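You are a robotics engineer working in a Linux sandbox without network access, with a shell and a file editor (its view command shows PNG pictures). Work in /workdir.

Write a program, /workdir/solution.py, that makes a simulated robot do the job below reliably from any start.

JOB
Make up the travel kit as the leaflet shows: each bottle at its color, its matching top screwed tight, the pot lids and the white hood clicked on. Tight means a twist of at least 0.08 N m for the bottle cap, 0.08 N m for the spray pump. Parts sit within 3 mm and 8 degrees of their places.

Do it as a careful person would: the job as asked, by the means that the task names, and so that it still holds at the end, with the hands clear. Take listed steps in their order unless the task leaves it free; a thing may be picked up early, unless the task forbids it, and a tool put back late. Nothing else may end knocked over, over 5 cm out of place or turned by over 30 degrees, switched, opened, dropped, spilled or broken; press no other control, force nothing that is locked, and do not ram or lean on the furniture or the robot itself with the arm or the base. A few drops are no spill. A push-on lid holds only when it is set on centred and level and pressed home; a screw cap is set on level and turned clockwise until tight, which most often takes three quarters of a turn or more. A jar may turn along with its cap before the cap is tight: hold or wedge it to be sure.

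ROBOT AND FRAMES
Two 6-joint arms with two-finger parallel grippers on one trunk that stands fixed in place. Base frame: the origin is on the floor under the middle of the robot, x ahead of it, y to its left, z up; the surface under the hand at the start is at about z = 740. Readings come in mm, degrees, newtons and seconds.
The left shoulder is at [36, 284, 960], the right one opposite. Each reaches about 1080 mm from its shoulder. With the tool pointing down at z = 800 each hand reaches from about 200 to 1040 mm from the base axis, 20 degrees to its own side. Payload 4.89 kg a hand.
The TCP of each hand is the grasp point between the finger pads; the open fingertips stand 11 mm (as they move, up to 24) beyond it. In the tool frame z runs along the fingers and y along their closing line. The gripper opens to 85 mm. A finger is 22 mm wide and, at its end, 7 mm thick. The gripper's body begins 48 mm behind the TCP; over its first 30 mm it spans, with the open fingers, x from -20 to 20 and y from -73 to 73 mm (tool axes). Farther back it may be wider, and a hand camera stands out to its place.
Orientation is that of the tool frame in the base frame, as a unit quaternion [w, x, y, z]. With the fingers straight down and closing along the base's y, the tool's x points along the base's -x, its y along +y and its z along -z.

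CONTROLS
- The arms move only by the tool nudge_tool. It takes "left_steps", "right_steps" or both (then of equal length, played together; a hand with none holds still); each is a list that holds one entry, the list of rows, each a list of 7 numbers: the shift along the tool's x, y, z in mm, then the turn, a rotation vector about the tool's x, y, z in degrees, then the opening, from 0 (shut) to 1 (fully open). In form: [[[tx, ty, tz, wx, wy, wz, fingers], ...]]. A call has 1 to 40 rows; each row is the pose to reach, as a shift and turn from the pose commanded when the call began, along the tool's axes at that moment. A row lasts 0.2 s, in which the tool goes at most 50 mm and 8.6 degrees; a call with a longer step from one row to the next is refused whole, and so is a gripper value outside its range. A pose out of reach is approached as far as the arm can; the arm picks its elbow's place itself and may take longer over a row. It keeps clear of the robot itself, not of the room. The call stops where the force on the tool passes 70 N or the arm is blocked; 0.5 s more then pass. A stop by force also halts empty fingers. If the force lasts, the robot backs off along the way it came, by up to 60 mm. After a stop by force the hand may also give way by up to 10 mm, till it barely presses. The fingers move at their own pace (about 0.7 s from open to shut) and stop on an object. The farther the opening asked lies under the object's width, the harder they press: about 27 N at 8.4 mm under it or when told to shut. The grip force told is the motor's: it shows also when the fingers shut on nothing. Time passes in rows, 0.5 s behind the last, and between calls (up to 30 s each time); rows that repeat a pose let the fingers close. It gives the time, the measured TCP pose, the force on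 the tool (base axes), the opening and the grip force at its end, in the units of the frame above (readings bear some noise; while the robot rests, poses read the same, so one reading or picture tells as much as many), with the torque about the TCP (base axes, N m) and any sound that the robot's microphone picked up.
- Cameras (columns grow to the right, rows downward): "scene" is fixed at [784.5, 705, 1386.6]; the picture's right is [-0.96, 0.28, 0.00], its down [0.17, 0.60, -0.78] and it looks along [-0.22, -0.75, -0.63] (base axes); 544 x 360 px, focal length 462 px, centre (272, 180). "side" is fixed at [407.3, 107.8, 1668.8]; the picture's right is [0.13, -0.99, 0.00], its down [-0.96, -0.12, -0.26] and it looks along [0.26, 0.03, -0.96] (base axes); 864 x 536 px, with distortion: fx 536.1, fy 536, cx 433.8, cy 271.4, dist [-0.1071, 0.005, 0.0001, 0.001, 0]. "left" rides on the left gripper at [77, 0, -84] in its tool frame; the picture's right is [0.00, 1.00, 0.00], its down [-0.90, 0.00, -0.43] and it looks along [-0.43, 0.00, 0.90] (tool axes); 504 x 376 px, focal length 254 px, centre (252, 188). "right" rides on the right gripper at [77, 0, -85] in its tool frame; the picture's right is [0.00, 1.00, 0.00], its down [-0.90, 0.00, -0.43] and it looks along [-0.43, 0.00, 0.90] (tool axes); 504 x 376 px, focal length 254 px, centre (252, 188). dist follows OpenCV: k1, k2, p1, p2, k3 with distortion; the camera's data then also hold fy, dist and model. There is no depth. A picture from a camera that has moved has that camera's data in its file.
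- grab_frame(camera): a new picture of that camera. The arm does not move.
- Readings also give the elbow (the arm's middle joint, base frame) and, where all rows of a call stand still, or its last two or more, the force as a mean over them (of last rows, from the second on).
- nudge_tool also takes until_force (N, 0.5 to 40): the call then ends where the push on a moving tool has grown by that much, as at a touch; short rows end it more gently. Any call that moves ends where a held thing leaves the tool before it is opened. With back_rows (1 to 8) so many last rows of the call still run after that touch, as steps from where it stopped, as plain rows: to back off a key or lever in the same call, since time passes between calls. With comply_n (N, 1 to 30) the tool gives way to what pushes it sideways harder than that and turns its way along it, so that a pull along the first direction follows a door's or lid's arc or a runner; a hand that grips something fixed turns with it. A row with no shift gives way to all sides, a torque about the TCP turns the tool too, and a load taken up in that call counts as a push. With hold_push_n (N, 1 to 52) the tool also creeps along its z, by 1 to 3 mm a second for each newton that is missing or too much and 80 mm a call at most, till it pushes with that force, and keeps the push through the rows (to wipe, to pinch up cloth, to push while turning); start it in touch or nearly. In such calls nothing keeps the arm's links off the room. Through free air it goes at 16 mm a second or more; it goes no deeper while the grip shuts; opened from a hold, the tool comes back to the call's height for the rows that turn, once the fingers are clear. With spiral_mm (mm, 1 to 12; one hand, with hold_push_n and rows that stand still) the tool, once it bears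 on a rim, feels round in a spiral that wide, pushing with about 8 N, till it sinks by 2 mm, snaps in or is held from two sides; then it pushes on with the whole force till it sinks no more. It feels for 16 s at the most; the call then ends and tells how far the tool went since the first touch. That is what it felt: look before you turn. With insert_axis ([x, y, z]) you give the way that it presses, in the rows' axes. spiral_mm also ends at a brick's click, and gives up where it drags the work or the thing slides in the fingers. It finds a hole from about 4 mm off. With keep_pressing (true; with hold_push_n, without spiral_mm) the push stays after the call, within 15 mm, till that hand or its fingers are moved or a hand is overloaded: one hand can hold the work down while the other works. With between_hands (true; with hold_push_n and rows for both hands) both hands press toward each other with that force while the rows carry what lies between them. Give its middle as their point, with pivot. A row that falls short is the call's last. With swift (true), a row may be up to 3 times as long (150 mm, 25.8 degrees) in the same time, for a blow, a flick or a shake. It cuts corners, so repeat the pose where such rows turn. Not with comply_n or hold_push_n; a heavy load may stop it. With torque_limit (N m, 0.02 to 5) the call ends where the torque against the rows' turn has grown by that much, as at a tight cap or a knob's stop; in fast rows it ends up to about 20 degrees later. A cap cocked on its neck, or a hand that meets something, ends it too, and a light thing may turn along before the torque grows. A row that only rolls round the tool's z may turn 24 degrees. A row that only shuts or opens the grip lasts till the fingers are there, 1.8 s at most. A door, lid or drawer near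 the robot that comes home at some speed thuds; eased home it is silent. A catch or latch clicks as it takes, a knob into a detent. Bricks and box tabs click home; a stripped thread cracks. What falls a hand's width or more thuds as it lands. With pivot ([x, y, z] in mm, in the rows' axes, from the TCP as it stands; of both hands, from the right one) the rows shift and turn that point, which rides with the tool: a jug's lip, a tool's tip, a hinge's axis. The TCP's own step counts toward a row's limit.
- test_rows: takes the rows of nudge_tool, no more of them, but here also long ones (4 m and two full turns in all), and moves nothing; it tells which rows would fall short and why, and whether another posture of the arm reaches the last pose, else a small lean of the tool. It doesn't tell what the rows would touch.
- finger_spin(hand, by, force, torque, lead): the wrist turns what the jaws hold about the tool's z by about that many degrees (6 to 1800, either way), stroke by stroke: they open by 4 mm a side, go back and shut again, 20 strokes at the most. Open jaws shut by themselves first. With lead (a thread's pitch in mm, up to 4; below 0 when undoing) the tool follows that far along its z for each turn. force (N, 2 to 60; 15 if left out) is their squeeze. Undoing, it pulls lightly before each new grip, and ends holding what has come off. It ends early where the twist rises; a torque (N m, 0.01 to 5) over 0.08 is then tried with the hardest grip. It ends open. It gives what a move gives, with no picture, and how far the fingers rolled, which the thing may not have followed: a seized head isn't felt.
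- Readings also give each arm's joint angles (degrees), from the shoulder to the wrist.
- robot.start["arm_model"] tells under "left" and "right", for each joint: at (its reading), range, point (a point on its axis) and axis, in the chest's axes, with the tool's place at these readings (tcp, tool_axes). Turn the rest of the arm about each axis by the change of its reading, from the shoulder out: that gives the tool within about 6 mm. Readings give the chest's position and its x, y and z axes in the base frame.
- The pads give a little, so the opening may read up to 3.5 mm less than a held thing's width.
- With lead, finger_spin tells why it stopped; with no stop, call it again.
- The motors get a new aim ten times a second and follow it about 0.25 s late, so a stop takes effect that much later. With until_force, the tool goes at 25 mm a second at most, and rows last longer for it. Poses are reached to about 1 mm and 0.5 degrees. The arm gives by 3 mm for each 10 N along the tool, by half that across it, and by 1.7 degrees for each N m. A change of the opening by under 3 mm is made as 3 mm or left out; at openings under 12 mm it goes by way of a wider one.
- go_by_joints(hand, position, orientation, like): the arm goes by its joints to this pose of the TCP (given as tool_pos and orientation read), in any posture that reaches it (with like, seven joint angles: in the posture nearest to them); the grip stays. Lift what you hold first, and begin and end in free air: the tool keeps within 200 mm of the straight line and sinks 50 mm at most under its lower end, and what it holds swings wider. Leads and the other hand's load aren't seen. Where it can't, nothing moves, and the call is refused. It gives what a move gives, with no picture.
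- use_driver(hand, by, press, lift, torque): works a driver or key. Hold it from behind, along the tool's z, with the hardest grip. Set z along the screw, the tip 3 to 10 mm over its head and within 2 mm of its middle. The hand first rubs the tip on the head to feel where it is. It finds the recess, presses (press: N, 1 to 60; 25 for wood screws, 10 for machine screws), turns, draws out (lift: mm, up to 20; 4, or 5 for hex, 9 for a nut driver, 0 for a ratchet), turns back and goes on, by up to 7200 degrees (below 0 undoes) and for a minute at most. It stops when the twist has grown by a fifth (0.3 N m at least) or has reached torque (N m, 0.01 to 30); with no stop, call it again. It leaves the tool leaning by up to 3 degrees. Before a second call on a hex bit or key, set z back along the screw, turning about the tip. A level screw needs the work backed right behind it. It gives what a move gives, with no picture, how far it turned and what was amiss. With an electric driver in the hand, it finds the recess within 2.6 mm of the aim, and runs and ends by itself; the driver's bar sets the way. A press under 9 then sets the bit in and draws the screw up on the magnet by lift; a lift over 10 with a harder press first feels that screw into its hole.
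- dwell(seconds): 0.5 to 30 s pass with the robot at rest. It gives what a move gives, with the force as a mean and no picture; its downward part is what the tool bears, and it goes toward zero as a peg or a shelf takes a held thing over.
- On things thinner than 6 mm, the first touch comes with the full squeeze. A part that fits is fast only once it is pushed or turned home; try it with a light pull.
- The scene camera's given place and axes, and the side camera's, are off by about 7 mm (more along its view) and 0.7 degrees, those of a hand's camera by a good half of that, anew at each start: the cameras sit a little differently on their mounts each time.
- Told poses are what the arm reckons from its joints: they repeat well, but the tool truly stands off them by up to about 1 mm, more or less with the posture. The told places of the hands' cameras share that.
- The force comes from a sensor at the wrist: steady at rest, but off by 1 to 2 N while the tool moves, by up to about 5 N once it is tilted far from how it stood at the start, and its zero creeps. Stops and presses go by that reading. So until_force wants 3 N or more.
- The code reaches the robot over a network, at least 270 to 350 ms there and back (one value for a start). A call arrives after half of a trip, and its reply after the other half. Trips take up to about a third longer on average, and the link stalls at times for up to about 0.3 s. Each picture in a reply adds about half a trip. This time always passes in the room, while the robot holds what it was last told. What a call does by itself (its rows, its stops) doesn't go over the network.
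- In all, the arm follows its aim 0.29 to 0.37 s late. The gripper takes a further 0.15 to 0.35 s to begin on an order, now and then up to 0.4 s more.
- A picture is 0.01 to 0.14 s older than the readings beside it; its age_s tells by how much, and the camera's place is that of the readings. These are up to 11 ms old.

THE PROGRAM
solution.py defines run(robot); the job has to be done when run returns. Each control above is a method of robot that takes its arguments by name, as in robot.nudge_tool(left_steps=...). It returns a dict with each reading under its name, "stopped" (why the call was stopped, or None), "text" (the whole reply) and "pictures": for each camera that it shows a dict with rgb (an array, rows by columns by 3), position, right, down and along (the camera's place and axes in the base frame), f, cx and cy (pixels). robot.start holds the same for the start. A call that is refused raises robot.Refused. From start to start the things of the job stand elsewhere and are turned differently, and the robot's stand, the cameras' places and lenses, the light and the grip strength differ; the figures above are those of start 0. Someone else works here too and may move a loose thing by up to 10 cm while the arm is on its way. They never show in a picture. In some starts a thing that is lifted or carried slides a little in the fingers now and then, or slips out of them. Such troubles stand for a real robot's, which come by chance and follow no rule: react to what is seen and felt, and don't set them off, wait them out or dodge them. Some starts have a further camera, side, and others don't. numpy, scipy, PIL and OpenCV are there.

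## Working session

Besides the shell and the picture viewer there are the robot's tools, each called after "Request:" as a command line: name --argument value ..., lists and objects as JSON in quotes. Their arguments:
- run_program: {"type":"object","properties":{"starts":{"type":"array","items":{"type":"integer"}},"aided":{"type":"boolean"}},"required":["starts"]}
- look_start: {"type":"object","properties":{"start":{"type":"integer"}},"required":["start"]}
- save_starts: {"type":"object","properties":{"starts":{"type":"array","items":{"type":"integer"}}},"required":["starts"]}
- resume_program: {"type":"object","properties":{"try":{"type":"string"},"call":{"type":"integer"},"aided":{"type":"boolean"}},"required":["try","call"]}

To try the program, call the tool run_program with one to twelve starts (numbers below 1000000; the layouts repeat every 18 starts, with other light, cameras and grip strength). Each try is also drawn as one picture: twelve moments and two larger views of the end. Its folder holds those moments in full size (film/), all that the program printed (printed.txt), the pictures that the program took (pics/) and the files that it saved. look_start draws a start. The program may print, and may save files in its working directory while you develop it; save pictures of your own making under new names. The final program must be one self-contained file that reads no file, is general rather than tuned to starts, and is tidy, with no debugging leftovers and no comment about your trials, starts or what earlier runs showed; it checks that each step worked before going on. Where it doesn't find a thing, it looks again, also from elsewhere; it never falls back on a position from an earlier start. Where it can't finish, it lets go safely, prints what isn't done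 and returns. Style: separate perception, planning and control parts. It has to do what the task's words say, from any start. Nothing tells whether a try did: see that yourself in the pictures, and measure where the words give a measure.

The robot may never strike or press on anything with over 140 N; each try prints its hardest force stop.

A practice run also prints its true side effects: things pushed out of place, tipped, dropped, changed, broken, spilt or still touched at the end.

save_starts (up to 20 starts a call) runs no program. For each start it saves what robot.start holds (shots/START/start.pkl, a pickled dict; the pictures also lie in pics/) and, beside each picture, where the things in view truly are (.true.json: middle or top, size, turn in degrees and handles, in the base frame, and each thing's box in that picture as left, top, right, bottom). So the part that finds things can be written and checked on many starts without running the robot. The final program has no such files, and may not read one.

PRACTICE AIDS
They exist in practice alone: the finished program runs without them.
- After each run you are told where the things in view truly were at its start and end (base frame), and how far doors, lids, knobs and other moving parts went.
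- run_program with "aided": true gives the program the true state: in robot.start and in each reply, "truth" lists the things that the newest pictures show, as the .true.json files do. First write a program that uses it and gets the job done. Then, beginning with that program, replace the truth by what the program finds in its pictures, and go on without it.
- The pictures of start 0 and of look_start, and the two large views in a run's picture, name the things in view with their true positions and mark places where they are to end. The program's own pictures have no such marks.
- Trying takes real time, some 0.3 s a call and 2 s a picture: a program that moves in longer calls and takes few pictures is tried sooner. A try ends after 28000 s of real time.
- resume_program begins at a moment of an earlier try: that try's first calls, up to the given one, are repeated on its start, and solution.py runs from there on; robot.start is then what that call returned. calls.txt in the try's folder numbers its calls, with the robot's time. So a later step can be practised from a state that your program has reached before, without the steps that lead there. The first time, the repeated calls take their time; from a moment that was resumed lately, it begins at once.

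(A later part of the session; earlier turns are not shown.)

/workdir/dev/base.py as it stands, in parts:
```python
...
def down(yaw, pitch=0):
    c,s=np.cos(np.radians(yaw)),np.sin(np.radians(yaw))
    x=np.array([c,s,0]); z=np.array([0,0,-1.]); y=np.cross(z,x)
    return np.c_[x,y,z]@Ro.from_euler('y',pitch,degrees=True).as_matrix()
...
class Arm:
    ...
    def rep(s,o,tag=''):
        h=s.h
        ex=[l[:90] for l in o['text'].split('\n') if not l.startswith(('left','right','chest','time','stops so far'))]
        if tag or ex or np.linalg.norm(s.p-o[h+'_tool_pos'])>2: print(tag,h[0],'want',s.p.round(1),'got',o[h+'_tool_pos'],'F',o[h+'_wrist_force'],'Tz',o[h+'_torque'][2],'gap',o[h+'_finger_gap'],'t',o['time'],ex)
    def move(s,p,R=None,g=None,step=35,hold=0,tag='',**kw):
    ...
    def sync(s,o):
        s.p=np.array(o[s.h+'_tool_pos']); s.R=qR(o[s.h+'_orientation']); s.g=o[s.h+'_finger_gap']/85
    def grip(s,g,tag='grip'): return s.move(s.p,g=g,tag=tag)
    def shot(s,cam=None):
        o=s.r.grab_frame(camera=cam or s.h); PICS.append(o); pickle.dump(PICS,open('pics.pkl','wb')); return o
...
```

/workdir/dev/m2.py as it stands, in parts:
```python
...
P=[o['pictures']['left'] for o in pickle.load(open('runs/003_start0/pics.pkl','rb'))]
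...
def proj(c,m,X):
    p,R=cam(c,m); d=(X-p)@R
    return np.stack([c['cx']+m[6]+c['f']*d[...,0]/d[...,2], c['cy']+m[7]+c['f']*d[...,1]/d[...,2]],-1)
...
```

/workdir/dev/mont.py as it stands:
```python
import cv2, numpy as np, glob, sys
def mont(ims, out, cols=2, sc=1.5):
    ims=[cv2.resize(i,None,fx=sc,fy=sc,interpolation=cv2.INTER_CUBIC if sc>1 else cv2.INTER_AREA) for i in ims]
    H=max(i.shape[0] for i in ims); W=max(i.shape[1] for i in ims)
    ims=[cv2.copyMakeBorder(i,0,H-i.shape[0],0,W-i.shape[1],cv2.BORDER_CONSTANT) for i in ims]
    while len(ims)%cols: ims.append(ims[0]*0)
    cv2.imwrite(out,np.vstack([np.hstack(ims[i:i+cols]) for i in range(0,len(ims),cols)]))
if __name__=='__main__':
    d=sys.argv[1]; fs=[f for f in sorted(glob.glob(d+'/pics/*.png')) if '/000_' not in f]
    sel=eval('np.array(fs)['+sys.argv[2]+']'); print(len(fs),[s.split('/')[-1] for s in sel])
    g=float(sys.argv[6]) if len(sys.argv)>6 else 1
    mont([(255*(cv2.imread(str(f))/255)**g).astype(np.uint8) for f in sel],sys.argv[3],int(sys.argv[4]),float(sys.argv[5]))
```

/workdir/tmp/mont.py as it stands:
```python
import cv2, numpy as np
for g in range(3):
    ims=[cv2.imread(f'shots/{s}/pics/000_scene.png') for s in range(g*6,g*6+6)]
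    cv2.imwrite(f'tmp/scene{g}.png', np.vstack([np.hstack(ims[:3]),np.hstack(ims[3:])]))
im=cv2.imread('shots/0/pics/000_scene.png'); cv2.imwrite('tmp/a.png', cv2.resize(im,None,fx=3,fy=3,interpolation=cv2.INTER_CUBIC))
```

View /workdir/tmp/m0.png

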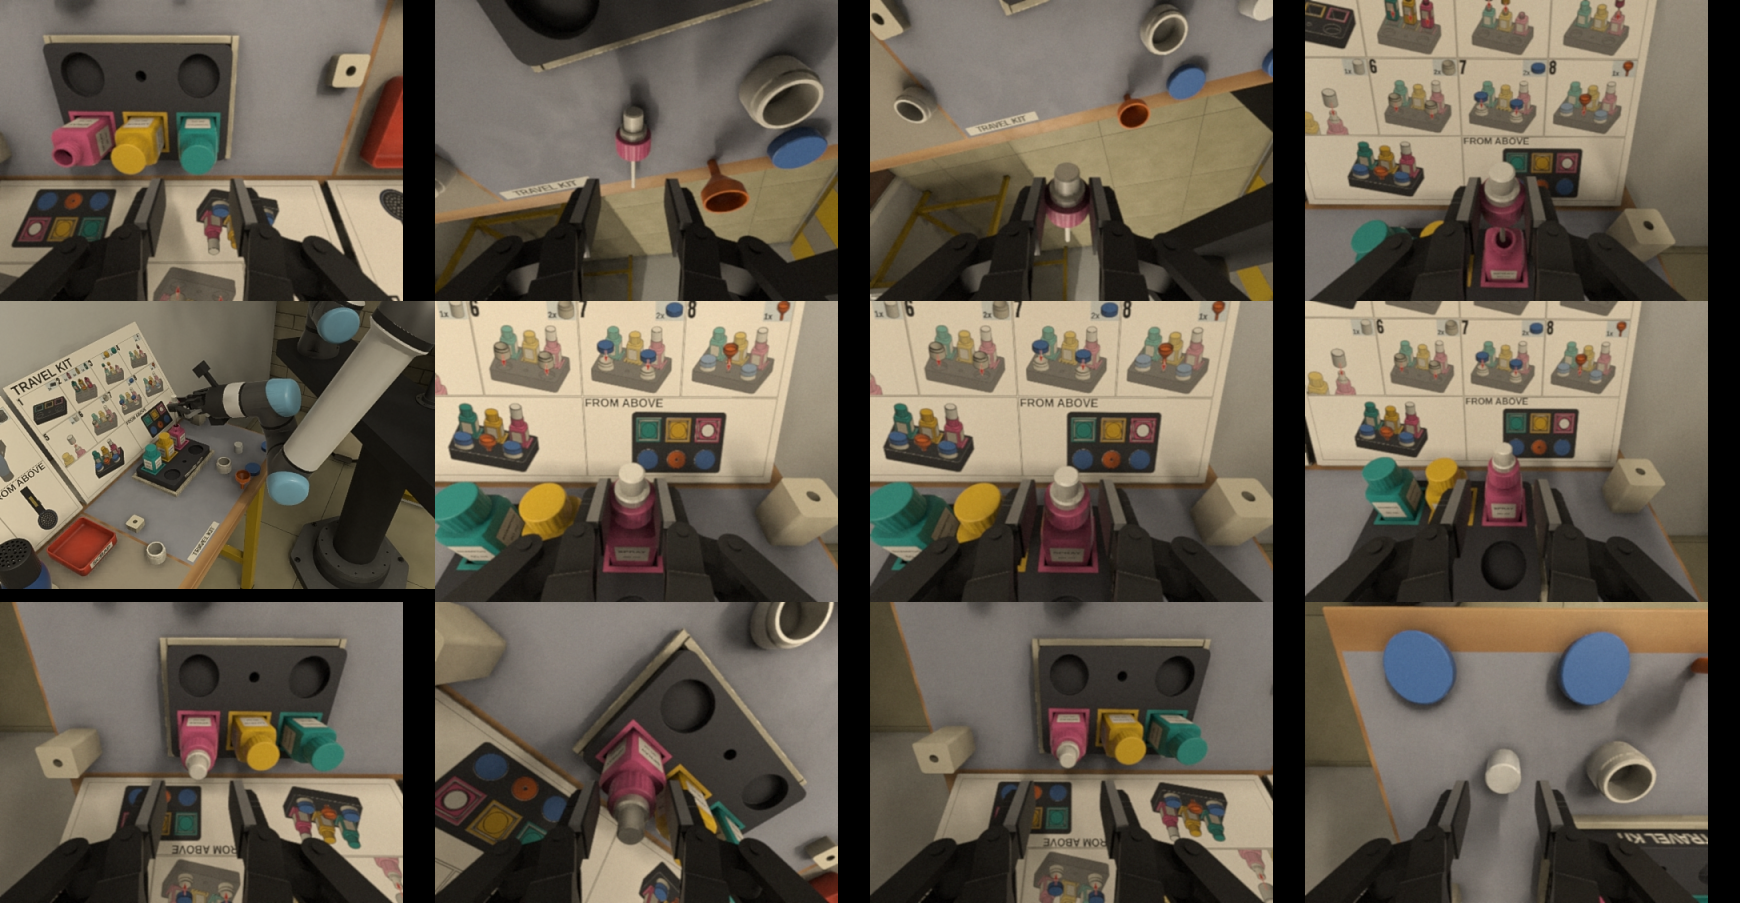

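View /workdir/tmp/m1.png

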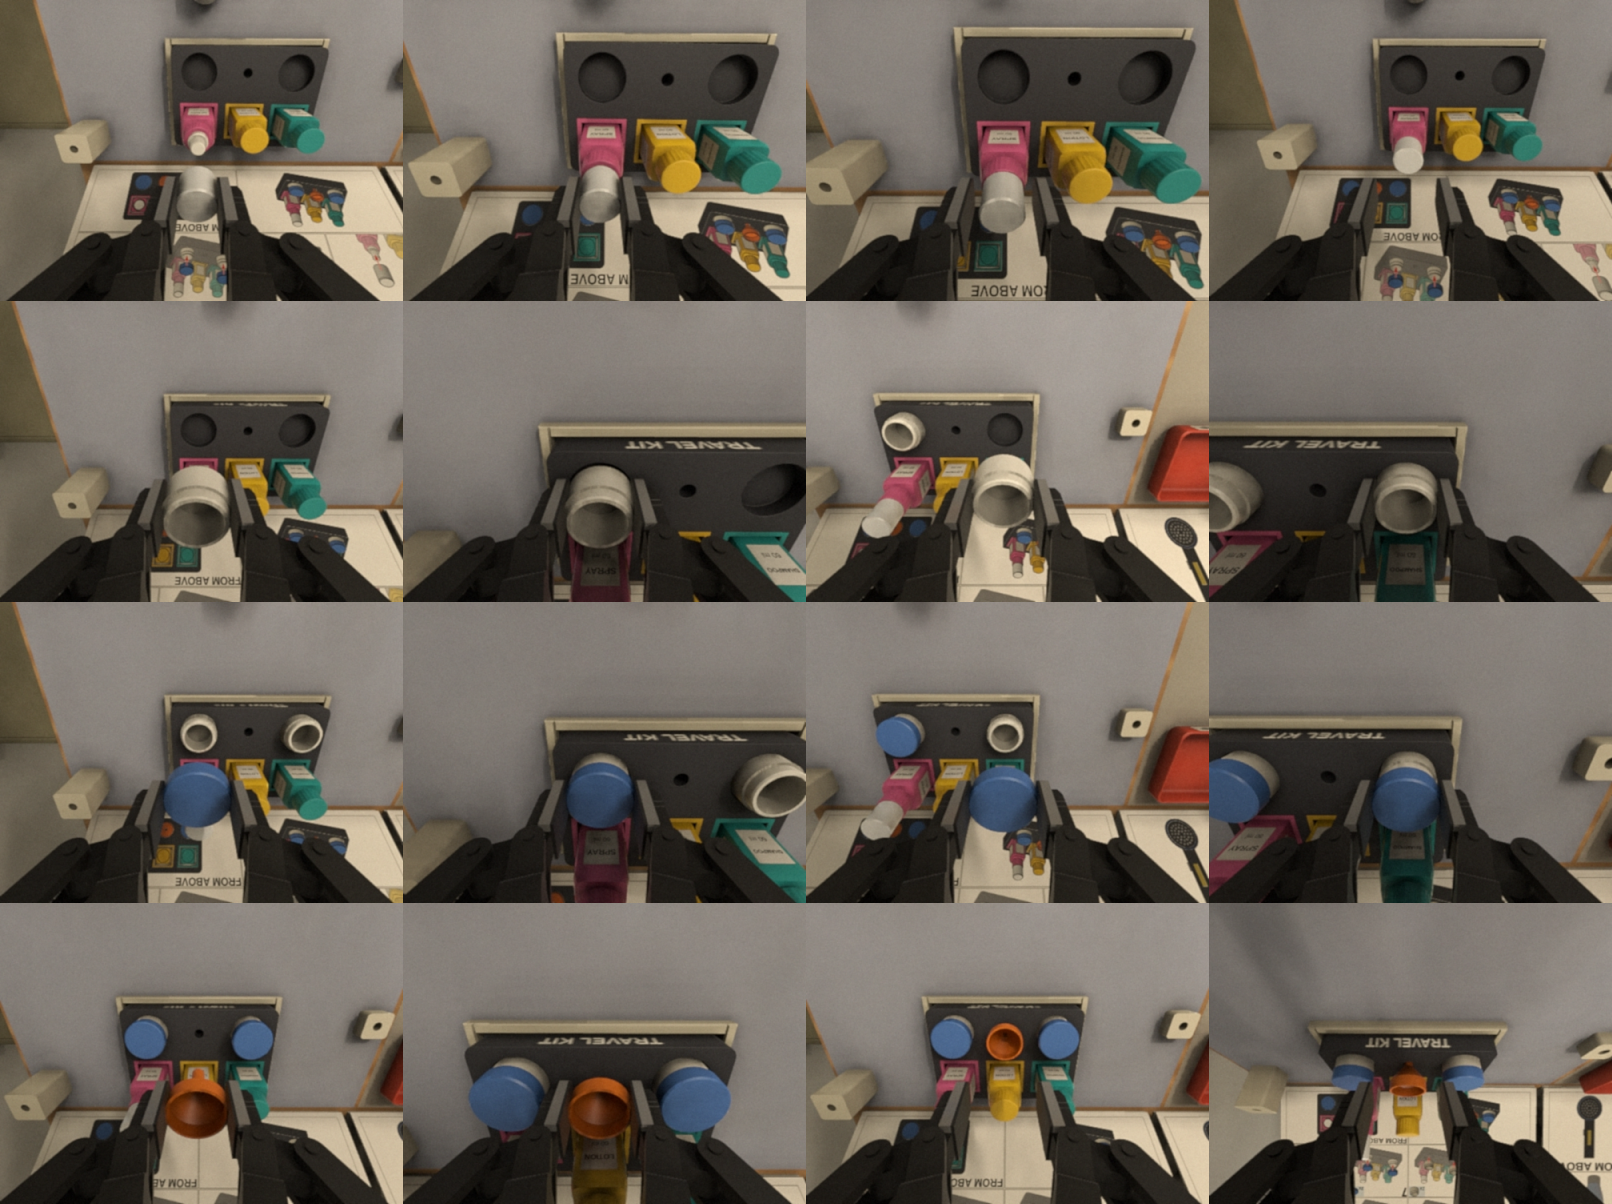

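```bash
cd /workdir; d=$(ls -d runs/* | tail -1); cut -c1-150 $d/printed.txt | sed -n 25,33p
```

```text
POT l want [700.8  53.7 780. ] got [701.1, 53.6, 791.0] F [-0.2, -1.3, 1.0] Tz 0.01 gap 36.8 t 390.0 ['stopped in row 10 (left hand): the force on the
grip l want [701.1  53.6 791. ] got [701.1, 53.6, 791.1] F [-0.3, -1.1, 0.8] Tz 0.01 gap 46.9 t 392.0 []
grip l want [498.7  70.3 765.4] got [498.6, 70.3, 765.3] F [0.3, -0.6, 0.3] Tz 0.02 gap 39.5 t 401.9 []
LID l want [624.4 -22.7 790. ] got [624.1, -23.0, 804.1] F [-0.1, -0.9, 1.2] Tz 0.03 gap 39.5 t 409.9 ['stopped in row 8 (left hand): the force on the
push10 l want [624.1 -23.  804.1] got [624.6, -23.4, 803.8] F [-1.1, 0.2, 9.2] Tz 0.02 gap 39.5 t 413.2 []
push15 l want [624.6 -23.4 803.8] got [624.8, -23.6, 803.7] F [-0.6, 0.0, 14.6] Tz 0.02 gap 39.5 t 416.2 []
push20 l want [624.8 -23.6 803.7] got [624.9, -23.7, 799.3] F [-1.1, 0.6, 18.8] Tz 0.02 gap 39.2 t 419.1 ['heard: snap']
push25 l want [624.9 -23.7 799.3] got [625.3, -24.0, 791.2] F [0.9, -2.0, 19.3] Tz 0.02 gap 38.8 t 422.1 []
grip l want [625.3 -24.  791.2] got [625.1, -23.8, 791.6] F [0.0, -0.5, 0.7] Tz 0.02 gap 51.1 t 424.4 []
```

```bash
cd /workdir; cat > dev/e5.py <<'E'
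def run(robot):
    L=Arm(robot,'left'); R=Arm(robot,'right'); L.rep=lambda o,t='':None; R.rep=L.rep
    R.move([380,-420,1150])
    T=robot.start['truth']
    T=T['things'] if isinstance(T,dict) else T
    def near(o,name,p):
        TT=o.get('truth',[]); TT=TT['things'] if isinstance(TT,dict) else TT
        c=[t for t in TT if t['name']==name]
        return min(c,key=lambda t:np.linalg.norm(np.array(t['centre'])-p)) if c else None
    for t in T:
        n=t['name']
        if not any(k in n for k in ('bottle','pot','hood','funnel')): continue
        c=np.array(t['centre'])
        if np.hypot(c[0]-60,c[1]-420)>850: continue
        w,h=t['size'][0],t['size'][2]
        def clear(yaw):
            y=down(yaw)[:,1]
            return min(np.linalg.norm((np.array(q['centre'])-c-s*y*(w/2+k))[:2])-min(q['size'][:2])*.7 for q in T if q is not t and 'leaf' not in q['name'] for s in (-1,1) for k in (12,30))
        yaws=[y for y in (np.arange(t['yaw']%90,400,90) if 'square' in n else np.arange(90,260,15)) if 80<y<260]
        yaw=max(yaws,key=clear)
        if clear(yaw)<8 or ((c-np.array([579,-181,0]))@u<0 and 0): continue
        zt=740+max(h-(36 if 'square' in n else 14),2)+23
        L.move([c[0],c[1],890],down(yaw),g=(w+14)/85)
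        o=L.move([c[0],c[1],zt+60]); o=robot.grab_frame(camera='left'); t1=near(o,n,c)
        if t1 and np.linalg.norm(np.array(t1['centre'])-c)>2: print('MOVED at hover',n,c,t1['centre'],t1['tilt']); L.move([c[0],c[1],890]); continue
        o=L.move([c[0],c[1],zt],until_force=8,step=5); t1=near(o,n,c)
        if t1 and np.linalg.norm(np.array(t1['centre'])-c)>2: print('MOVED at down',n,c,t1['centre'],t1['tilt']); L.move([c[0],c[1],890]); continue
        if o['stopped']: L.move([c[0],c[1],890]); continue
        o=L.grip(0); off=c-np.array(o['left_tool_pos']); log=[]; bad=False
        for k,(dz,du) in enumerate([(30,0),(100,0),(100,-80),(100,0),(10,0)]):
            o=L.move(np.array([c[0],c[1],zt+dz])+du*u); p=np.array(o['left_tool_pos']); t1=near(o,n,p+off)
            if t1:
                e=L.R.T@(np.array(t1['centre'])-p-off)
                if np.linalg.norm(e)>1.8 or t1['tilt']>1 or o['stopped']:
                    bad=True; print('  SLIP',n,k,e.round(1),'tilt',t1['tilt'],'z',t1['centre'][2],'gap',o['left_finger_gap'],o['left_gripper_force'],'t',o['time'],[l[:100] for l in o['text'].split('\n') if not l.startswith(('left','right','chest','time','truth'))])
        o=L.move([c[0],c[1],zt],until_force=4,step=3); L.grip((w+10)/85); L.move([c[0],c[1],890])
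        print(n,'BAD' if bad else 'ok',o['left_gripper_force'],o['time'])
E
cat dev/base.py dev/e5.py > solution.py
```

```text
(no output)
```

Request:
run_program --starts '[1,2,3,4,5,6]' --aided true

```text
start 1: the program ran to its end; ended at 243 s after 131 calls; force stops 0; side effects: none; picture: runs/007_start1/film.png
truly, at the start (base frame, mm): square shampoo bottle middle [918.0, 63.0, 779.0], turned -129.0 degrees; square lotion bottle middle [757.0, 114.0, 779.0], turned 53.0 degrees; square spray bottle middle [819.0, 42.0, 779.0], turned 82.0 degrees; little pot middle [709.0, 213.0, 753.0], turned -104.0 degrees; little pot middle [647.0, 133.0, 753.0], turned -57.0 degrees; little funnel middle [793.0, 168.0, 762.0], turned 160.0 degrees; bottle cap middle [534.0, -126.0, 748.0], turned -167.0 degrees; bottle cap middle [698.0, 86.0, 748.0], turned 137.0 degrees; spray pump middle [512.0, -67.0, 753.0], turned -40.0 degrees; pump hood middle [582.0, -82.0, 752.0], turned 148.0 degrees; pot lid middle [602.0, 25.0, 746.0], turned -146.0 degrees; pot lid middle [508.0, 17.0, 746.0], turned 84.0 degrees; travel kit leaflet middle [858.0, -181.0, 873.0], turned -135.0 degrees; filter cap middle [1018.0, 272.0, 884.0], turned -70.0 degrees; lint basket middle [1018.0, 272.0, 883.0], turned -135.0 degrees; kit caddy middle [719.0, -42.0, 754.0], turned -135.0 degrees
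truly, at the end (base frame, mm): square shampoo bottle middle [918.0, 63.0, 779.0], turned -129.0 degrees; square lotion bottle middle [757.0, 115.0, 779.0], turned 53.0 degrees; square spray bottle middle [794.0, 80.0, 757.0], turned -175.0 degrees; little pot middle [709.0, 213.0, 753.0], turned -105.0 degrees; little pot middle [647.0, 133.0, 753.0], turned -59.0 degrees; little funnel middle [792.0, 168.0, 762.0], turned 162.0 degrees; bottle cap middle [534.0, -127.0, 748.0], turned 175.0 degrees; bottle cap middle [697.0, 87.0, 748.0], turned 136.0 degrees; spray pump middle [512.0, -67.0, 753.0], turned -40.0 degrees; pump hood middle [583.0, -81.0, 752.0], turned 148.0 degrees; pot lid middle [601.0, 26.0, 746.0], turned -146.0 degrees; pot lid middle [507.0, 17.0, 746.0], turned 84.0 degrees; kit caddy middle [719.0, -42.0, 754.0], turned -135.0 degrees; travel kit leaflet middle [858.0, -181.0, 873.0], turned -135.0 degrees
square lotion bottle ok 42.7 23.1
  SLIP square spray bottle 1 [-0.4  5.5 95.4] tilt 25 z 783.0 gap 33.6 1.3 t 41.0 []
  SLIP square spray bottle 2 [ 38.5 -26.2 121.8] tilt 90 z 757.0 gap 0.0 23.8 t 42.1 ['stopped in row 1 (left hand): the held thing left the tool; the commanded pose is now the measured o']
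  SLIP square spray bottle 3 [ 33.  -30.  121.6] tilt 90 z 757.0 gap 0.0 23.3 t 43.4 []
  SLIP square spray bottle 4 [ 33.3 -30.3  31.8] tilt 90 z 757.0 gap 0.0 23.2 t 45.1 []
square spray bottle BAD 23.2 46.9
little pot ok 43.2 71.2
little pot ok 42.8 96.1
little funnel ok 42.9 121.3
  SLIP bottle cap 4 [-0.5  1.2 -1.4] tilt 0 z 759.0 gap 26.4 43.0 t 143.4 []
bottle cap BAD 42.8 145.3
bottle cap ok 42.7 169.8
pump hood ok 42.8 192.8
pot lid ok 42.7 215.7
pot lid ok 42.7 239.7

start 2: the program ran to its end; ended at 241 s after 136 calls; force stops 0; side effects: none; picture: runs/007_start2/film.png
truly, at the start (base frame, mm): square shampoo bottle middle [744.0, 256.0, 779.0], turned -21.0 degrees; square lotion bottle middle [830.0, 202.0, 779.0], turned 17.0 degrees; square spray bottle middle [778.0, 142.0, 779.0], turned -154.0 degrees; little pot middle [664.0, 285.0, 753.0], turned 44.0 degrees; little pot middle [647.0, 208.0, 753.0], turned -155.0 degrees; little funnel middle [775.0, 315.0, 762.0], turned 123.0 degrees; bottle cap middle [620.0, 140.0, 748.0], turned 116.0 degrees; bottle cap middle [462.0, 78.0, 748.0], turned 150.0 degrees; spray pump middle [554.0, 206.0, 753.0], turned 141.0 degrees; pump hood middle [623.0, -62.0, 752.0], turned 165.0 degrees; pot lid middle [549.0, 119.0, 746.0], turned 122.0 degrees; pot lid middle [529.0, 32.0, 746.0], turned -110.0 degrees; travel kit leaflet middle [823.0, -75.0, 873.0], turned -135.0 degrees; kit caddy middle [684.0, 64.0, 754.0], turned -135.0 degrees; filter cap middle [983.0, 378.0, 884.0], turned -70.0 degrees; scrap tray middle [912.0, 264.0, 753.0], turned -135.0 degrees
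truly, at the end (base frame, mm): square shampoo bottle middle [744.0, 256.0, 779.0], turned -21.0 degrees; square lotion bottle middle [829.0, 202.0, 779.0], turned 16.0 degrees; square spray bottle middle [779.0, 142.0, 779.0], turned -154.0 degrees; little pot middle [664.0, 284.0, 753.0], turned 44.0 degrees; little pot middle [648.0, 209.0, 753.0], turned -167.0 degrees; little funnel middle [776.0, 315.0, 762.0], turned 122.0 degrees; bottle cap middle [619.0, 140.0, 748.0], turned 116.0 degrees; bottle cap middle [462.0, 78.0, 748.0], turned 150.0 degrees; spray pump middle [554.0, 206.0, 753.0], turned 141.0 degrees; pump hood middle [623.0, -61.0, 752.0], turned 165.0 degrees; pot lid middle [548.0, 119.0, 746.0], turned 122.0 degrees; pot lid middle [481.0, 2.0, 746.0], turned -112.0 degrees; kit caddy middle [684.0, 64.0, 754.0], turned -135.0 degrees; travel kit leaflet middle [823.0, -75.0, 873.0], turned -135.0 degrees
square shampoo bottle ok 31.5 22.5
square lotion bottle ok 31.3 44.9
square spray bottle ok 31.8 66.7
little pot ok 32.0 90.1
little pot ok 28.9 114.5
little funnel ok 31.7 136.7
bottle cap ok 31.8 159.6
bottle cap ok 32.0 181.9
pump hood ok 32.2 204.4
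pot lid ok 31.7 226.7
MOVED at down pot lid [529.  32. 746.] [480.0, 2.0, 746.0] 1

start 3: the program ran to its end; ended at 229 s after 131 calls; force stops 0; side effects: none; picture: runs/007_start3/film.png
truly, at the start (base frame, mm): square shampoo bottle middle [831.0, 3.0, 779.0], turned -140.0 degrees; square lotion bottle middle [670.0, 67.0, 779.0], turned -152.0 degrees; square spray bottle middle [751.0, -31.0, 779.0], turned -143.0 degrees; little pot middle [598.0, 2.0, 753.0], turned -132.0 degrees; little pot middle [565.0, 59.0, 753.0], turned 168.0 degrees; little funnel middle [786.0, 162.0, 762.0], turned 66.0 degrees; bottle cap middle [506.0, -5.0, 748.0], turned 90.0 degrees; bottle cap middle [590.0, -228.0, 748.0], turned -33.0 degrees; spray pump middle [544.0, -288.0, 788.0], turned -135.0 degrees; pump hood middle [526.0, -216.0, 752.0], turned -142.0 degrees; pot lid middle [532.0, -61.0, 746.0], turned 45.0 degrees; pot lid middle [474.0, -145.0, 746.0], turned 111.0 degrees; travel kit leaflet middle [788.0, -252.0, 873.0], turned -135.0 degrees; kit caddy middle [648.0, -112.0, 754.0], turned -135.0 degrees; filter cap middle [948.0, 201.0, 884.0], turned -70.0 degrees; lint basket middle [948.0, 201.0, 883.0], turned -135.0 degrees
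truly, at the end (base frame, mm): square shampoo bottle middle [831.0, 3.0, 779.0], turned -140.0 degrees; square lotion bottle middle [669.0, 67.0, 779.0], turned -152.0 degrees; square spray bottle middle [752.0, -31.0, 779.0], turned -143.0 degrees; little pot middle [598.0, 2.0, 753.0], turned -131.0 degrees; little pot middle [565.0, 59.0, 753.0], turned 168.0 degrees; little funnel middle [785.0, 162.0, 762.0], turned 66.0 degrees; bottle cap middle [506.0, -5.0, 748.0], turned 90.0 degrees; bottle cap middle [590.0, -229.0, 748.0], turned -47.0 degrees; spray pump middle [544.0, -288.0, 788.0], turned -135.0 degrees; pump hood middle [526.0, -216.0, 752.0], turned -143.0 degrees; pot lid middle [532.0, -61.0, 746.0], turned 41.0 degrees; pot lid middle [474.0, -145.0, 746.0], turned 111.0 degrees; kit caddy middle [648.0, -112.0, 754.0], turned -135.0 degrees; travel kit leaflet middle [788.0, -252.0, 873.0], turned -135.0 degrees
square lotion bottle ok 39.8 21.7
square spray bottle ok 39.7 42.6
little pot ok 39.4 66.2
little pot ok 40.4 88.1
little funnel ok 39.6 112.1
bottle cap ok 39.6 135.2
bottle cap ok 39.6 158.6
pump hood ok 39.8 180.9
  SLIP pot lid 0 [-0.1 -0.1 -3.8] tilt 0 z 780.0 gap 39.4 39.3 t 195.0 []
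  SLIP pot lid 1 [-0.6  0.1 -3.6] tilt 1 z 850.0 gap 39.4 39.1 t 196.4 []
  SLIP pot lid 2 [-0.6  0.5 -3.3] tilt 0 z 850.0 gap 39.4 38.5 t 197.9 []
  SLIP pot lid 3 [-0.8 -0.2 -3.9] tilt 1 z 850.0 gap 39.4 38.8 t 199.5 []
  SLIP pot lid 4 [-0.   0.2 -3.6] tilt 0 z 760.0 gap 39.4 39.1 t 201.1 []
pot lid BAD 38.7 202.8
pot lid ok 40.0 225.8

start 4: the program ran to its end; ended at 228 s after 128 calls; force stops 0; side effects: none; picture: runs/007_start4/film.png
truly, at the start (base frame, mm): square shampoo bottle middle [745.0, 85.0, 779.0], turned -107.0 degrees; square lotion bottle middle [627.0, 91.0, 779.0], turned -110.0 degrees; square spray bottle middle [697.0, 13.0, 779.0], turned 63.0 degrees; little pot middle [628.0, 179.0, 753.0], turned -46.0 degrees; little pot middle [547.0, 138.0, 753.0], turned 178.0 degrees; little funnel middle [688.0, 243.0, 762.0], turned -145.0 degrees; bottle cap middle [426.0, -15.0, 748.0], turned -42.0 degrees; bottle cap middle [499.0, 41.0, 748.0], turned 65.0 degrees; spray pump middle [506.0, -185.0, 753.0], turned -164.0 degrees; pump hood middle [445.0, -160.0, 752.0], turned -2.0 degrees; pot lid middle [355.0, -48.0, 746.0], turned 146.0 degrees; pot lid middle [444.0, -85.0, 746.0], turned -47.0 degrees; travel kit leaflet middle [717.0, -181.0, 873.0], turned -135.0 degrees; kit caddy middle [578.0, -42.0, 754.0], turned -135.0 degrees; filter cap middle [877.0, 272.0, 884.0], turned -70.0 degrees
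truly, at the end (base frame, mm): square shampoo bottle middle [745.0, 85.0, 779.0], turned -107.0 degrees; square lotion bottle middle [627.0, 91.0, 779.0], turned -110.0 degrees; square spray bottle middle [697.0, 14.0, 779.0], turned 63.0 degrees; little pot middle [698.0, 199.0, 753.0], turned -43.0 degrees; little pot middle [547.0, 138.0, 753.0], turned 178.0 degrees; little funnel middle [689.0, 243.0, 762.0], turned -146.0 degrees; bottle cap middle [426.0, -14.0, 748.0], turned -42.0 degrees; bottle cap middle [499.0, 41.0, 748.0], turned 59.0 degrees; spray pump middle [506.0, -185.0, 753.0], turned -164.0 degrees; pump hood middle [445.0, -162.0, 752.0], turned -2.0 degrees; pot lid middle [355.0, -48.0, 746.0], turned 146.0 degrees; pot lid middle [444.0, -85.0, 746.0], turned -47.0 degrees; kit caddy middle [578.0, -42.0, 754.0], turned -135.0 degrees; travel kit leaflet middle [717.0, -181.0, 873.0], turned -135.0 degrees
square shampoo bottle ok 30.3 22.8
square lotion bottle ok 30.1 44.4
square spray bottle ok 30.3 66.5
MOVED at down little pot [628. 179. 753.] [698.0, 199.0, 753.0] 0
little pot ok 29.4 99.8
little funnel ok 29.5 122.7
bottle cap ok 29.4 145.8
bottle cap ok 29.5 170.1
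pump hood ok 29.8 192.3
pot lid ok 29.8 214.7

start 5: the program ran to its end; ended at 229 s after 131 calls; force stops 0; side effects: none; picture: runs/007_start5/film.png
truly, at the start (base frame, mm): square shampoo bottle middle [776.0, 138.0, 779.0], turned -131.0 degrees; square lotion bottle middle [641.0, 148.0, 779.0], turned 178.0 degrees; square spray bottle middle [689.0, 86.0, 779.0], turned -140.0 degrees; little pot middle [578.0, 292.0, 753.0], turned 126.0 degrees; little pot middle [587.0, 190.0, 753.0], turned 75.0 degrees; little funnel middle [715.0, 173.0, 762.0], turned -25.0 degrees; bottle cap middle [346.0, -2.0, 748.0], turned -14.0 degrees; bottle cap middle [486.0, 119.0, 748.0], turned -60.0 degrees; spray pump middle [473.0, -146.0, 788.0], turned -135.0 degrees; pump hood middle [538.0, -109.0, 752.0], turned -129.0 degrees; pot lid middle [408.0, 52.0, 746.0], turned -159.0 degrees; pot lid middle [454.0, -46.0, 746.0], turned -139.0 degrees; travel kit leaflet middle [717.0, -110.0, 873.0], turned -135.0 degrees; filter cap middle [877.0, 342.0, 884.0], turned -70.0 degrees; lint basket middle [877.0, 342.0, 883.0], turned -135.0 degrees; scrap tray middle [806.0, 229.0, 753.0], turned -135.0 degrees
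truly, at the end (base frame, mm): square shampoo bottle middle [776.0, 138.0, 779.0], turned -131.0 degrees; square lotion bottle middle [640.0, 149.0, 779.0], turned 178.0 degrees; square spray bottle middle [689.0, 87.0, 779.0], turned -140.0 degrees; little pot middle [578.0, 292.0, 753.0], turned 127.0 degrees; little pot middle [587.0, 190.0, 753.0], turned 75.0 degrees; little funnel middle [714.0, 173.0, 762.0], turned -26.0 degrees; bottle cap middle [345.0, -3.0, 748.0], turned -14.0 degrees; bottle cap middle [486.0, 119.0, 748.0], turned -60.0 degrees; spray pump middle [473.0, -146.0, 788.0], turned -135.0 degrees; pump hood middle [538.0, -109.0, 752.0], turned -129.0 degrees; pot lid middle [409.0, 52.0, 746.0], turned -160.0 degrees; pot lid middle [454.0, -46.0, 746.0], turned -139.0 degrees; kit caddy middle [578.0, 29.0, 754.0], turned -135.0 degrees; travel kit leaflet middle [717.0, -110.0, 873.0], turned -135.0 degrees
square lotion bottle ok 30.4 22.1
square spray bottle ok 30.7 43.9
little pot ok 30.2 66.5
little pot ok 30.9 88.9
little funnel ok 30.6 111.4
bottle cap ok 31.0 134.1
bottle cap ok 30.6 156.0
pump hood ok 30.5 177.9
pot lid ok 31.2 201.1
pot lid ok 31.0 225.4

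start 6: the program ran to its end; ended at 189 s after 105 calls; force stops 0; side effects: none; picture: runs/007_start6/film.png
truly, at the start (base frame, mm): square shampoo bottle middle [892.0, 65.0, 779.0], turned -135.0 degrees; square lotion bottle middle [779.0, 71.0, 779.0], turned -128.0 degrees; square spray bottle middle [830.0, 34.0, 779.0], turned 119.0 degrees; little pot middle [732.0, 185.0, 753.0], turned -27.0 degrees; little pot middle [671.0, 110.0, 753.0], turned 72.0 degrees; little funnel middle [804.0, 210.0, 762.0], turned -108.0 degrees; bottle cap middle [598.0, 89.0, 748.0], turned -159.0 degrees; bottle cap middle [624.0, 25.0, 748.0], turned -4.0 degrees; spray pump middle [614.0, -217.0, 788.0], turned -135.0 degrees; pump hood middle [587.0, -45.0, 752.0], turned 104.0 degrees; pot lid middle [519.0, -11.0, 746.0], turned 75.0 degrees; pot lid middle [539.0, -116.0, 746.0], turned -169.0 degrees; travel kit leaflet middle [858.0, -181.0, 873.0], turned -135.0 degrees; kit caddy middle [719.0, -42.0, 754.0], turned -135.0 degrees; filter cap middle [1018.0, 272.0, 884.0], turned -70.0 degrees; lint basket middle [1018.0, 272.0, 883.0], turned -135.0 degrees
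truly, at the end (base frame, mm): square shampoo bottle middle [892.0, 65.0, 779.0], turned -135.0 degrees; square lotion bottle middle [779.0, 71.0, 779.0], turned -128.0 degrees; square spray bottle middle [830.0, 34.0, 779.0], turned 119.0 degrees; little pot middle [732.0, 186.0, 753.0], turned -27.0 degrees; little pot middle [671.0, 110.0, 753.0], turned 72.0 degrees; little funnel middle [803.0, 210.0, 762.0], turned -109.0 degrees; bottle cap middle [598.0, 89.0, 748.0], turned -159.0 degrees; bottle cap middle [625.0, 25.0, 748.0], turned -5.0 degrees; spray pump middle [614.0, -217.0, 788.0], turned -135.0 degrees; pump hood middle [587.0, -45.0, 752.0], turned 86.0 degrees; pot lid middle [519.0, -11.0, 746.0], turned 75.0 degrees; pot lid middle [539.0, -116.0, 746.0], turned -169.0 degrees; kit caddy middle [719.0, -42.0, 754.0], turned -135.0 degrees; travel kit leaflet middle [858.0, -181.0, 873.0], turned -135.0 degrees
little pot ok 27.2 22.4
little pot ok 27.0 45.4
little funnel ok 26.3 67.9
bottle cap ok 26.6 90.2
bottle cap ok 26.9 112.2
pump hood ok 27.4 135.7
pot lid ok 27.0 159.6
pot lid ok 26.7 185.2
```

```bash
cd /workdir; for d in $(ls -d runs/* | tail -6); do echo $d; grep -c ' ok ' $d/printed.txt; grep -v ' ok ' $d/printed.txt | cut -c1-260; grep ' ok ' $d/printed.txt | tail -1; done
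```

```text
runs/007_start1
8
  SLIP square spray bottle 1 [-0.4  5.5 95.4] tilt 25 z 783.0 gap 33.6 1.3 t 41.0 []
  SLIP square spray bottle 2 [ 38.5 -26.2 121.8] tilt 90 z 757.0 gap 0.0 23.8 t 42.1 ['stopped in row 1 (left hand): the held thing left the tool; the commanded pose is now the measured o']
  SLIP square spray bottle 3 [ 33.  -30.  121.6] tilt 90 z 757.0 gap 0.0 23.3 t 43.4 []
  SLIP square spray bottle 4 [ 33.3 -30.3  31.8] tilt 90 z 757.0 gap 0.0 23.2 t 45.1 []
square spray bottle BAD 23.2 46.9
  SLIP bottle cap 4 [-0.5  1.2 -1.4] tilt 0 z 759.0 gap 26.4 43.0 t 143.4 []
bottle cap BAD 42.8 145.3
pot lid ok 42.7 239.7
runs/007_start2
10
MOVED at down pot lid [529.  32. 746.] [480.0, 2.0, 746.0] 1
pot lid ok 31.7 226.7
runs/007_start3
9
  SLIP pot lid 0 [-0.1 -0.1 -3.8] tilt 0 z 780.0 gap 39.4 39.3 t 195.0 []
  SLIP pot lid 1 [-0.6  0.1 -3.6] tilt 1 z 850.0 gap 39.4 39.1 t 196.4 []
  SLIP pot lid 2 [-0.6  0.5 -3.3] tilt 0 z 850.0 gap 39.4 38.5 t 197.9 []
  SLIP pot lid 3 [-0.8 -0.2 -3.9] tilt 1 z 850.0 gap 39.4 38.8 t 199.5 []
  SLIP pot lid 4 [-0.   0.2 -3.6] tilt 0 z 760.0 gap 39.4 39.1 t 201.1 []
pot lid BAD 38.7 202.8
pot lid ok 40.0 225.8
runs/007_start4
9
MOVED at down little pot [628. 179. 753.] [698.0, 199.0, 753.0] 0
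pot lid ok 29.8 214.7
runs/007_start5
10
pot lid ok 31.0 225.4
runs/007_start6
8
pot lid ok 26.7 185.2
```

```bash
cd /workdir; cat > dev/e6.py <<'E'
ROW=np.array([702.0,-24.2,740.])
def run(robot):
    L=Arm(robot,'left')
    t=ROW
    L.move(t+z*150,down(135),g=.42); L.move(t+z*98,step=10); o=L.grip(0); t0=o['left_torque'][2]
    def rot(a):
        R=L.R@Ro.from_euler('z',a,degrees=True).as_matrix(); rep=L.rep; L.rep=lambda *a:None; o=L.move(L.p,R,hold=2); L.rep=rep; return o['left_torque'][2]
    print('undo',t0,[rot(-1.5) for i in range(14)])
    print('do',[rot(2) for i in range(16)])
    for tq in (.2,.3,.45):
        o=robot.finger_spin(hand='left',by=200,force=20,torque=tq,lead=3); L.rep(o,'SPIN%.2f'%tq); L.sync(o)
    L.move(t+z*150,down(135))
    t=ROW+54*u+np.array([0.2,0,0]); L.move(t+z*150,g=.42); L.move(t+z*98,step=10)
    o=robot.finger_spin(hand='left',by=-900,force=20,lead=-3); L.rep(o,'UNDO'); L.sync(o); L.g=0
    L.move(t+z*135); L.move(t+z*135,down(135)); o=L.shot(); print([ (q['centre'],q['tilt']) for q in o['truth'] if 'cap' in q['name']])
    for off in (0,1,1.5,2,3,4):
        L.move(t+z*118+u*off); L.move(t+z*90+u*off,until_force=4,step=2,tag='off%.1f'%off)
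        o=L.move(L.p,hold=7,hold_push_n=6,tag='   push'); L.move(L.p+z*15); o=L.move(t+z*125); L.p=np.array(o['left_tool_pos'])
E
cat dev/base.py dev/e6.py > solution.py
```

```text
(no output)
```

Request:
resume_program --try "runs/005_start0" --call 59 --aided true

```text
start 0: the program ran to its end; ended at 387 s after 73 calls; force stops 0; side effects: tk shampoo top is still touched; picture: runs/008_start0/film.png
truly, at the start (base frame, mm): square shampoo bottle middle [862.0, 121.0, 779.0], turned 35.0 degrees; square lotion bottle middle [717.0, 163.0, 779.0], turned -59.0 degrees; square spray bottle middle [789.0, 64.0, 779.0], turned -79.0 degrees; little pot middle [773.0, 253.0, 753.0], turned -65.0 degrees; little pot middle [567.0, 43.0, 753.0], turned -25.0 degrees; little funnel middle [544.0, 120.0, 762.0], turned -131.0 degrees; bottle cap middle [622.0, -139.0, 748.0], turned -104.0 degrees; bottle cap middle [575.0, -83.0, 748.0], turned -58.0 degrees; spray pump middle [619.0, 137.0, 753.0], turned -151.0 degrees; pump hood middle [508.0, -16.0, 752.0], turned -100.0 degrees; pot lid middle [499.0, 70.0, 746.0], turned 73.0 degrees; pot lid middle [425.0, -3.0, 746.0], turned 73.0 degrees; travel kit leaflet middle [823.0, -145.0, 873.0], turned -135.0 degrees; kit caddy middle [684.0, -6.0, 754.0], turned -135.0 degrees
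truly, at the end (base frame, mm): square shampoo bottle middle [742.0, 15.0, 808.0], turned -135.0 degrees; square lotion bottle middle [702.0, -24.0, 785.0], turned -45.0 degrees; square spray bottle middle [665.0, -62.0, 785.0], turned -45.0 degrees; little pot middle [773.0, 253.0, 753.0], turned -65.0 degrees; little pot middle [567.0, 43.0, 753.0], turned -25.0 degrees; little funnel middle [544.0, 120.0, 762.0], turned -131.0 degrees; bottle cap middle [742.0, 15.0, 846.0], turned -87.0 degrees; bottle cap middle [702.0, -24.0, 821.0], turned -59.0 degrees; spray pump middle [619.0, 137.0, 753.0], turned -151.0 degrees; pump hood middle [508.0, -16.0, 752.0], turned -100.0 degrees; pot lid middle [499.0, 70.0, 746.0], turned 73.0 degrees; pot lid middle [425.0, -3.0, 746.0], turned 73.0 degrees; kit caddy middle [684.0, -6.0, 754.0], turned -135.0 degrees; travel kit leaflet middle [823.0, -145.0, 873.0], turned -135.0 degrees; scrap tray middle [912.0, 194.0, 753.0], turned -135.0 degrees; filter cap middle [983.0, 307.0, 884.0], turned -70.0 degrees
 [740.4, 14.3, 839.2] F [0.4, 0.0, 3.5] Tz 0.02 gap 26.2 t 348.4 []
off1.0 l want [741.1  14.7 830. ] got [741.3, 14.8, 857.4] F [0.1, -1.6, 1.4] Tz 0.01 gap 26.2 t 353.1 ['stopped in row 3 (left hand): the force on the tool changed by as much as was asked; the c']
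   push l want [741.3  14.8 857.4] got [741.3, 14.5, 857.2] F [-0.6, -1.7, 6.9] Tz 0.01 gap 26.2 t 355.7 []
 l want [741.3  14.5 872.2] got [741.3, 15.2, 869.9] F [0.3, 0.3, -0.2] Tz 0.0 gap 26.2 t 356.9 []
 l want [740.4  14.  865. ] got [740.5, 14.2, 862.7] F [0.8, 0.2, 1.1] Tz 0.01 gap 26.2 t 358.1 []
off1.5 l want [741.4  15.  830. ] got [741.5, 14.9, 857.7] F [0.3, -1.0, 1.2] Tz 0.01 gap 26.2 t 360.5 ['stopped in row 3 (left hand): the force on the tool changed by as much as was asked; the c']
   push l want [741.5  14.9 857.7] got [741.5, 14.9, 857.5] F [-0.5, -0.9, 4.6] Tz 0.01 gap 26.2 t 363.0 []
 l want [741.5  14.9 872.5] got [741.5, 15.9, 869.4] F [0.4, -0.8, -0.6] Tz 0.0 gap 26.2 t 364.2 []
 l want [740.4  14.  865. ] got [740.4, 14.7, 862.6] F [0.9, -1.0, 0.1] Tz 0.02 gap 26.2 t 365.3 []
off2.0 l want [741.8  15.4 830. ] got [741.4, 15.0, 857.4] F [0.4, -1.1, 0.8] Tz 0.02 gap 26.2 t 367.9 ['stopped in row 3 (left hand): the force on the tool changed by as much as was asked; the c']
   push l want [741.4  15.  857.4] got [741.4, 14.8, 857.3] F [0.1, -1.2, 4.4] Tz 0.03 gap 26.2 t 370.5 []
 l want [741.4  14.8 872.3] got [742.3, 15.0, 869.6] F [0.8, 0.0, -0.2] Tz 0.01 gap 26.2 t 371.6 []
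 l want [740.4  14.  865. ] got [740.9, 14.5, 862.7] F [0.0, -1.1, 0.5] Tz 0.03 gap 26.2 t 372.7 []
off3.0 l want [742.5  16.1 830. ] got [741.9, 15.5, 857.5] F [-0.2, -0.7, 0.6] Tz 0.02 gap 26.2 t 375.3 ['stopped in row 3 (left hand): the force on the tool changed by as much as was asked; the c']
   push l want [741.9  15.5 857.5] got [741.9, 15.2, 857.3] F [-1.9, -2.1, 6.1] Tz 0.02 gap 26.2 t 377.8 []
 l want [741.9  15.2 872.3] got [742.4, 16.5, 869.3] F [0.0, -0.7, -0.4] Tz -0.01 gap 26.2 t 378.9 []
off4.0 l want [743.2  16.8 830. ] got [742.2, 16.3, 857.9] F [-0.4, -2.5, 1.3] Tz 0.01 gap 26.2 t 382.6 ['stopped in row 3 (left hand): the force on the tool changed by as much as was asked; the c']
   push l want [742.2  16.3 857.9] got [742.5, 16.1, 857.6] F [-3.3, -2.8, 6.5] Tz 0.03 gap 26.2 t 385.1 []
 l want [742.5  16.1 872.6] got [743.5, 17.2, 870.1] F [-0.3, -0.8, -0.4] Tz 0.0 gap 26.2 t 386.2 []
 l want [740.4  14.  865. ] got [742.0, 15.3, 862.7] F [0.5, -0.9, 0.1] Tz 0.03 gap 26.2 t 387.3 []
```

```bash
cd /workdir; d=$(ls -d runs/* | tail -1); cut -c1-250 $d/printed.txt | head -12
```

```text
grip l want [702.  -24.2 838. ] got [701.9, -24.2, 838.3] F [0.5, -0.3, 0.6] Tz 0.03 gap 26.2 t 215.7 []
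undo 0.03 [-0.02, -0.1, -0.12, -0.13, -0.13, -0.13, -0.12, -0.11, -0.1, -0.1, -0.09, -0.09, -0.07, -0.05]
do [0.01, 0.01, 0.02, 0.1, 0.11, 0.11, 0.11, 0.12, 0.14, 0.16, 0.15, 0.17, 0.17, 0.53, 0.45, 0.37]
SPIN0.20 l want [702.  -24.2 838. ] got [701.8, -24.0, 837.3] F [0.1, 0.1, -0.4] Tz 0.02 gap 40.2 t 287.0 ['fingers rolled: 134.0', 'strokes: 4', 'stopped: the twist at the wrist rose to the torque asked for']
SPIN0.30 l want [701.8 -24.  837.3] got [701.7, -23.9, 837.4] F [0.3, -0.4, 0.2] Tz 0.01 gap 39.9 t 299.7 ['fingers rolled: 7.0', 'strokes: 2', 'stopped: the twist at the wrist rose to the torque asked for']
SPIN0.45 l want [701.7 -23.9 837.4] got [701.7, -24.0, 837.5] F [0.3, -1.0, 0.1] Tz 0.01 gap 40.9 t 313.1 ['fingers rolled: 14.0', 'strokes: 2', 'stopped: the twist at the wrist rose to the torque asked for']
UNDO l want [740.4  14.  838. ] got [740.7, 14.2, 844.6] F [0.2, -1.2, -0.8] Tz -0.01 gap 26.2 t 336.1 ['fingers rolled: -181.0', 'strokes: 3', 'stopped: it has come off its thread and is still held']
[([740.0, 15.0, 858.0], 0), ([702.0, -24.0, 821.0], 0), ([983.0, 307.0, 884.0], 0)]
off0.0 l want [740.4  14.  830. ] got [740.5, 14.3, 857.2] F [-0.1, -1.2, -0.4] Tz 0.0 gap 26.2 t 345.9 ['stopped in row 3 (left hand): the force on the tool changed by as much as was asked; the c']
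   push l want [740.5  14.3 857.2] got [740.4, 14.3, 839.2] F [0.4, 0.0, 3.5] Tz 0.02 gap 26.2 t 348.4 []
off1.0 l want [741.1  14.7 830. ] got [741.3, 14.8, 857.4] F [0.1, -1.6, 1.4] Tz 0.01 gap 26.2 t 353.1 ['stopped in row 3 (left hand): the force on the tool changed by as much as was asked; the c']
   push l want [741.3  14.8 857.4] got [741.3, 14.5, 857.2] F [-0.6, -1.7, 6.9] Tz 0.01 gap 26.2 t 355.7 []
```

```bash
cd /workdir; cat > dev/m4.py <<'E'
import sys; sys.path.insert(0,'dev')
from m2 import *
g,m=pickle.load(open('tmp/cal0.pkl','rb'))
u=np.array([1,1,0])/2**.5; v=np.array([1,-1,0])/2**.5
def tri(name,obs):
    r=least_squares(lambda X:np.concatenate([proj(P[i],m,X)-(np.array(q)/1.6-.2) for i,q in obs]),[700,0,750.])
    d=r.x-[702.4,-24.3,740]; print(name,round(d@u,1),round(d@v,1),round(d[2],1),abs(r.fun).max().round(1))
def onz(name,i,q,z):
    r=least_squares(lambda X:proj(P[i],m,np.r_[X,740+z])-(np.array(q)/1.6-.2),[700,0.])
    d=np.r_[r.x,740]-[702.4,-24.3,740]; print(name,round(d@u,1),round(d@v,1))
tri('leaf bl',[(0,(173,207)),(2,(132,186)),(3,(258,188))])
tri('leaf br',[(0,(624,208)),(1,(537,187)),(2,(665,188))])
tri('leaf tr',[(1,(547,585)),(2,(688,586))])
tri('tall',[(0,(139,205)),(2,(76,177)),(3,(239,178))])
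tri('short',[(0,(714,65)),(4,(636,118)),(8,(760,331))])
onz('short corner',8,(733,305),16);onz('short corner',8,(787,358),16)
onz('table corner',11,(1012-806,762-602),0); onz('mat',8,(400,546),0); onz('fence',8,(237,279),10); onz('fence',8,(557,279),10)
onz('tall corner',2,(30,155),56);onz('tall corner',2,(113,199),56)
E
python3 dev/m4.py
```

```text
leaf bl -211.0 75.6 3.1 0.3
leaf br 208.2 70.3 7.3 0.5
leaf tr 206.5 208.9 263.5 0.0
tall -196.8 23.7 56.2 0.4
short 205.4 -60.5 14.0 0.4
short corner 188.6 -75.2
short corner 219.2 -45.4
table corner -233.1 -242.1
mat 1.6 69.9
fence -91.3 -90.5
fence 92.1 -90.2
tall corner -213.7 8.4
tall corner -184.7 41.5
```

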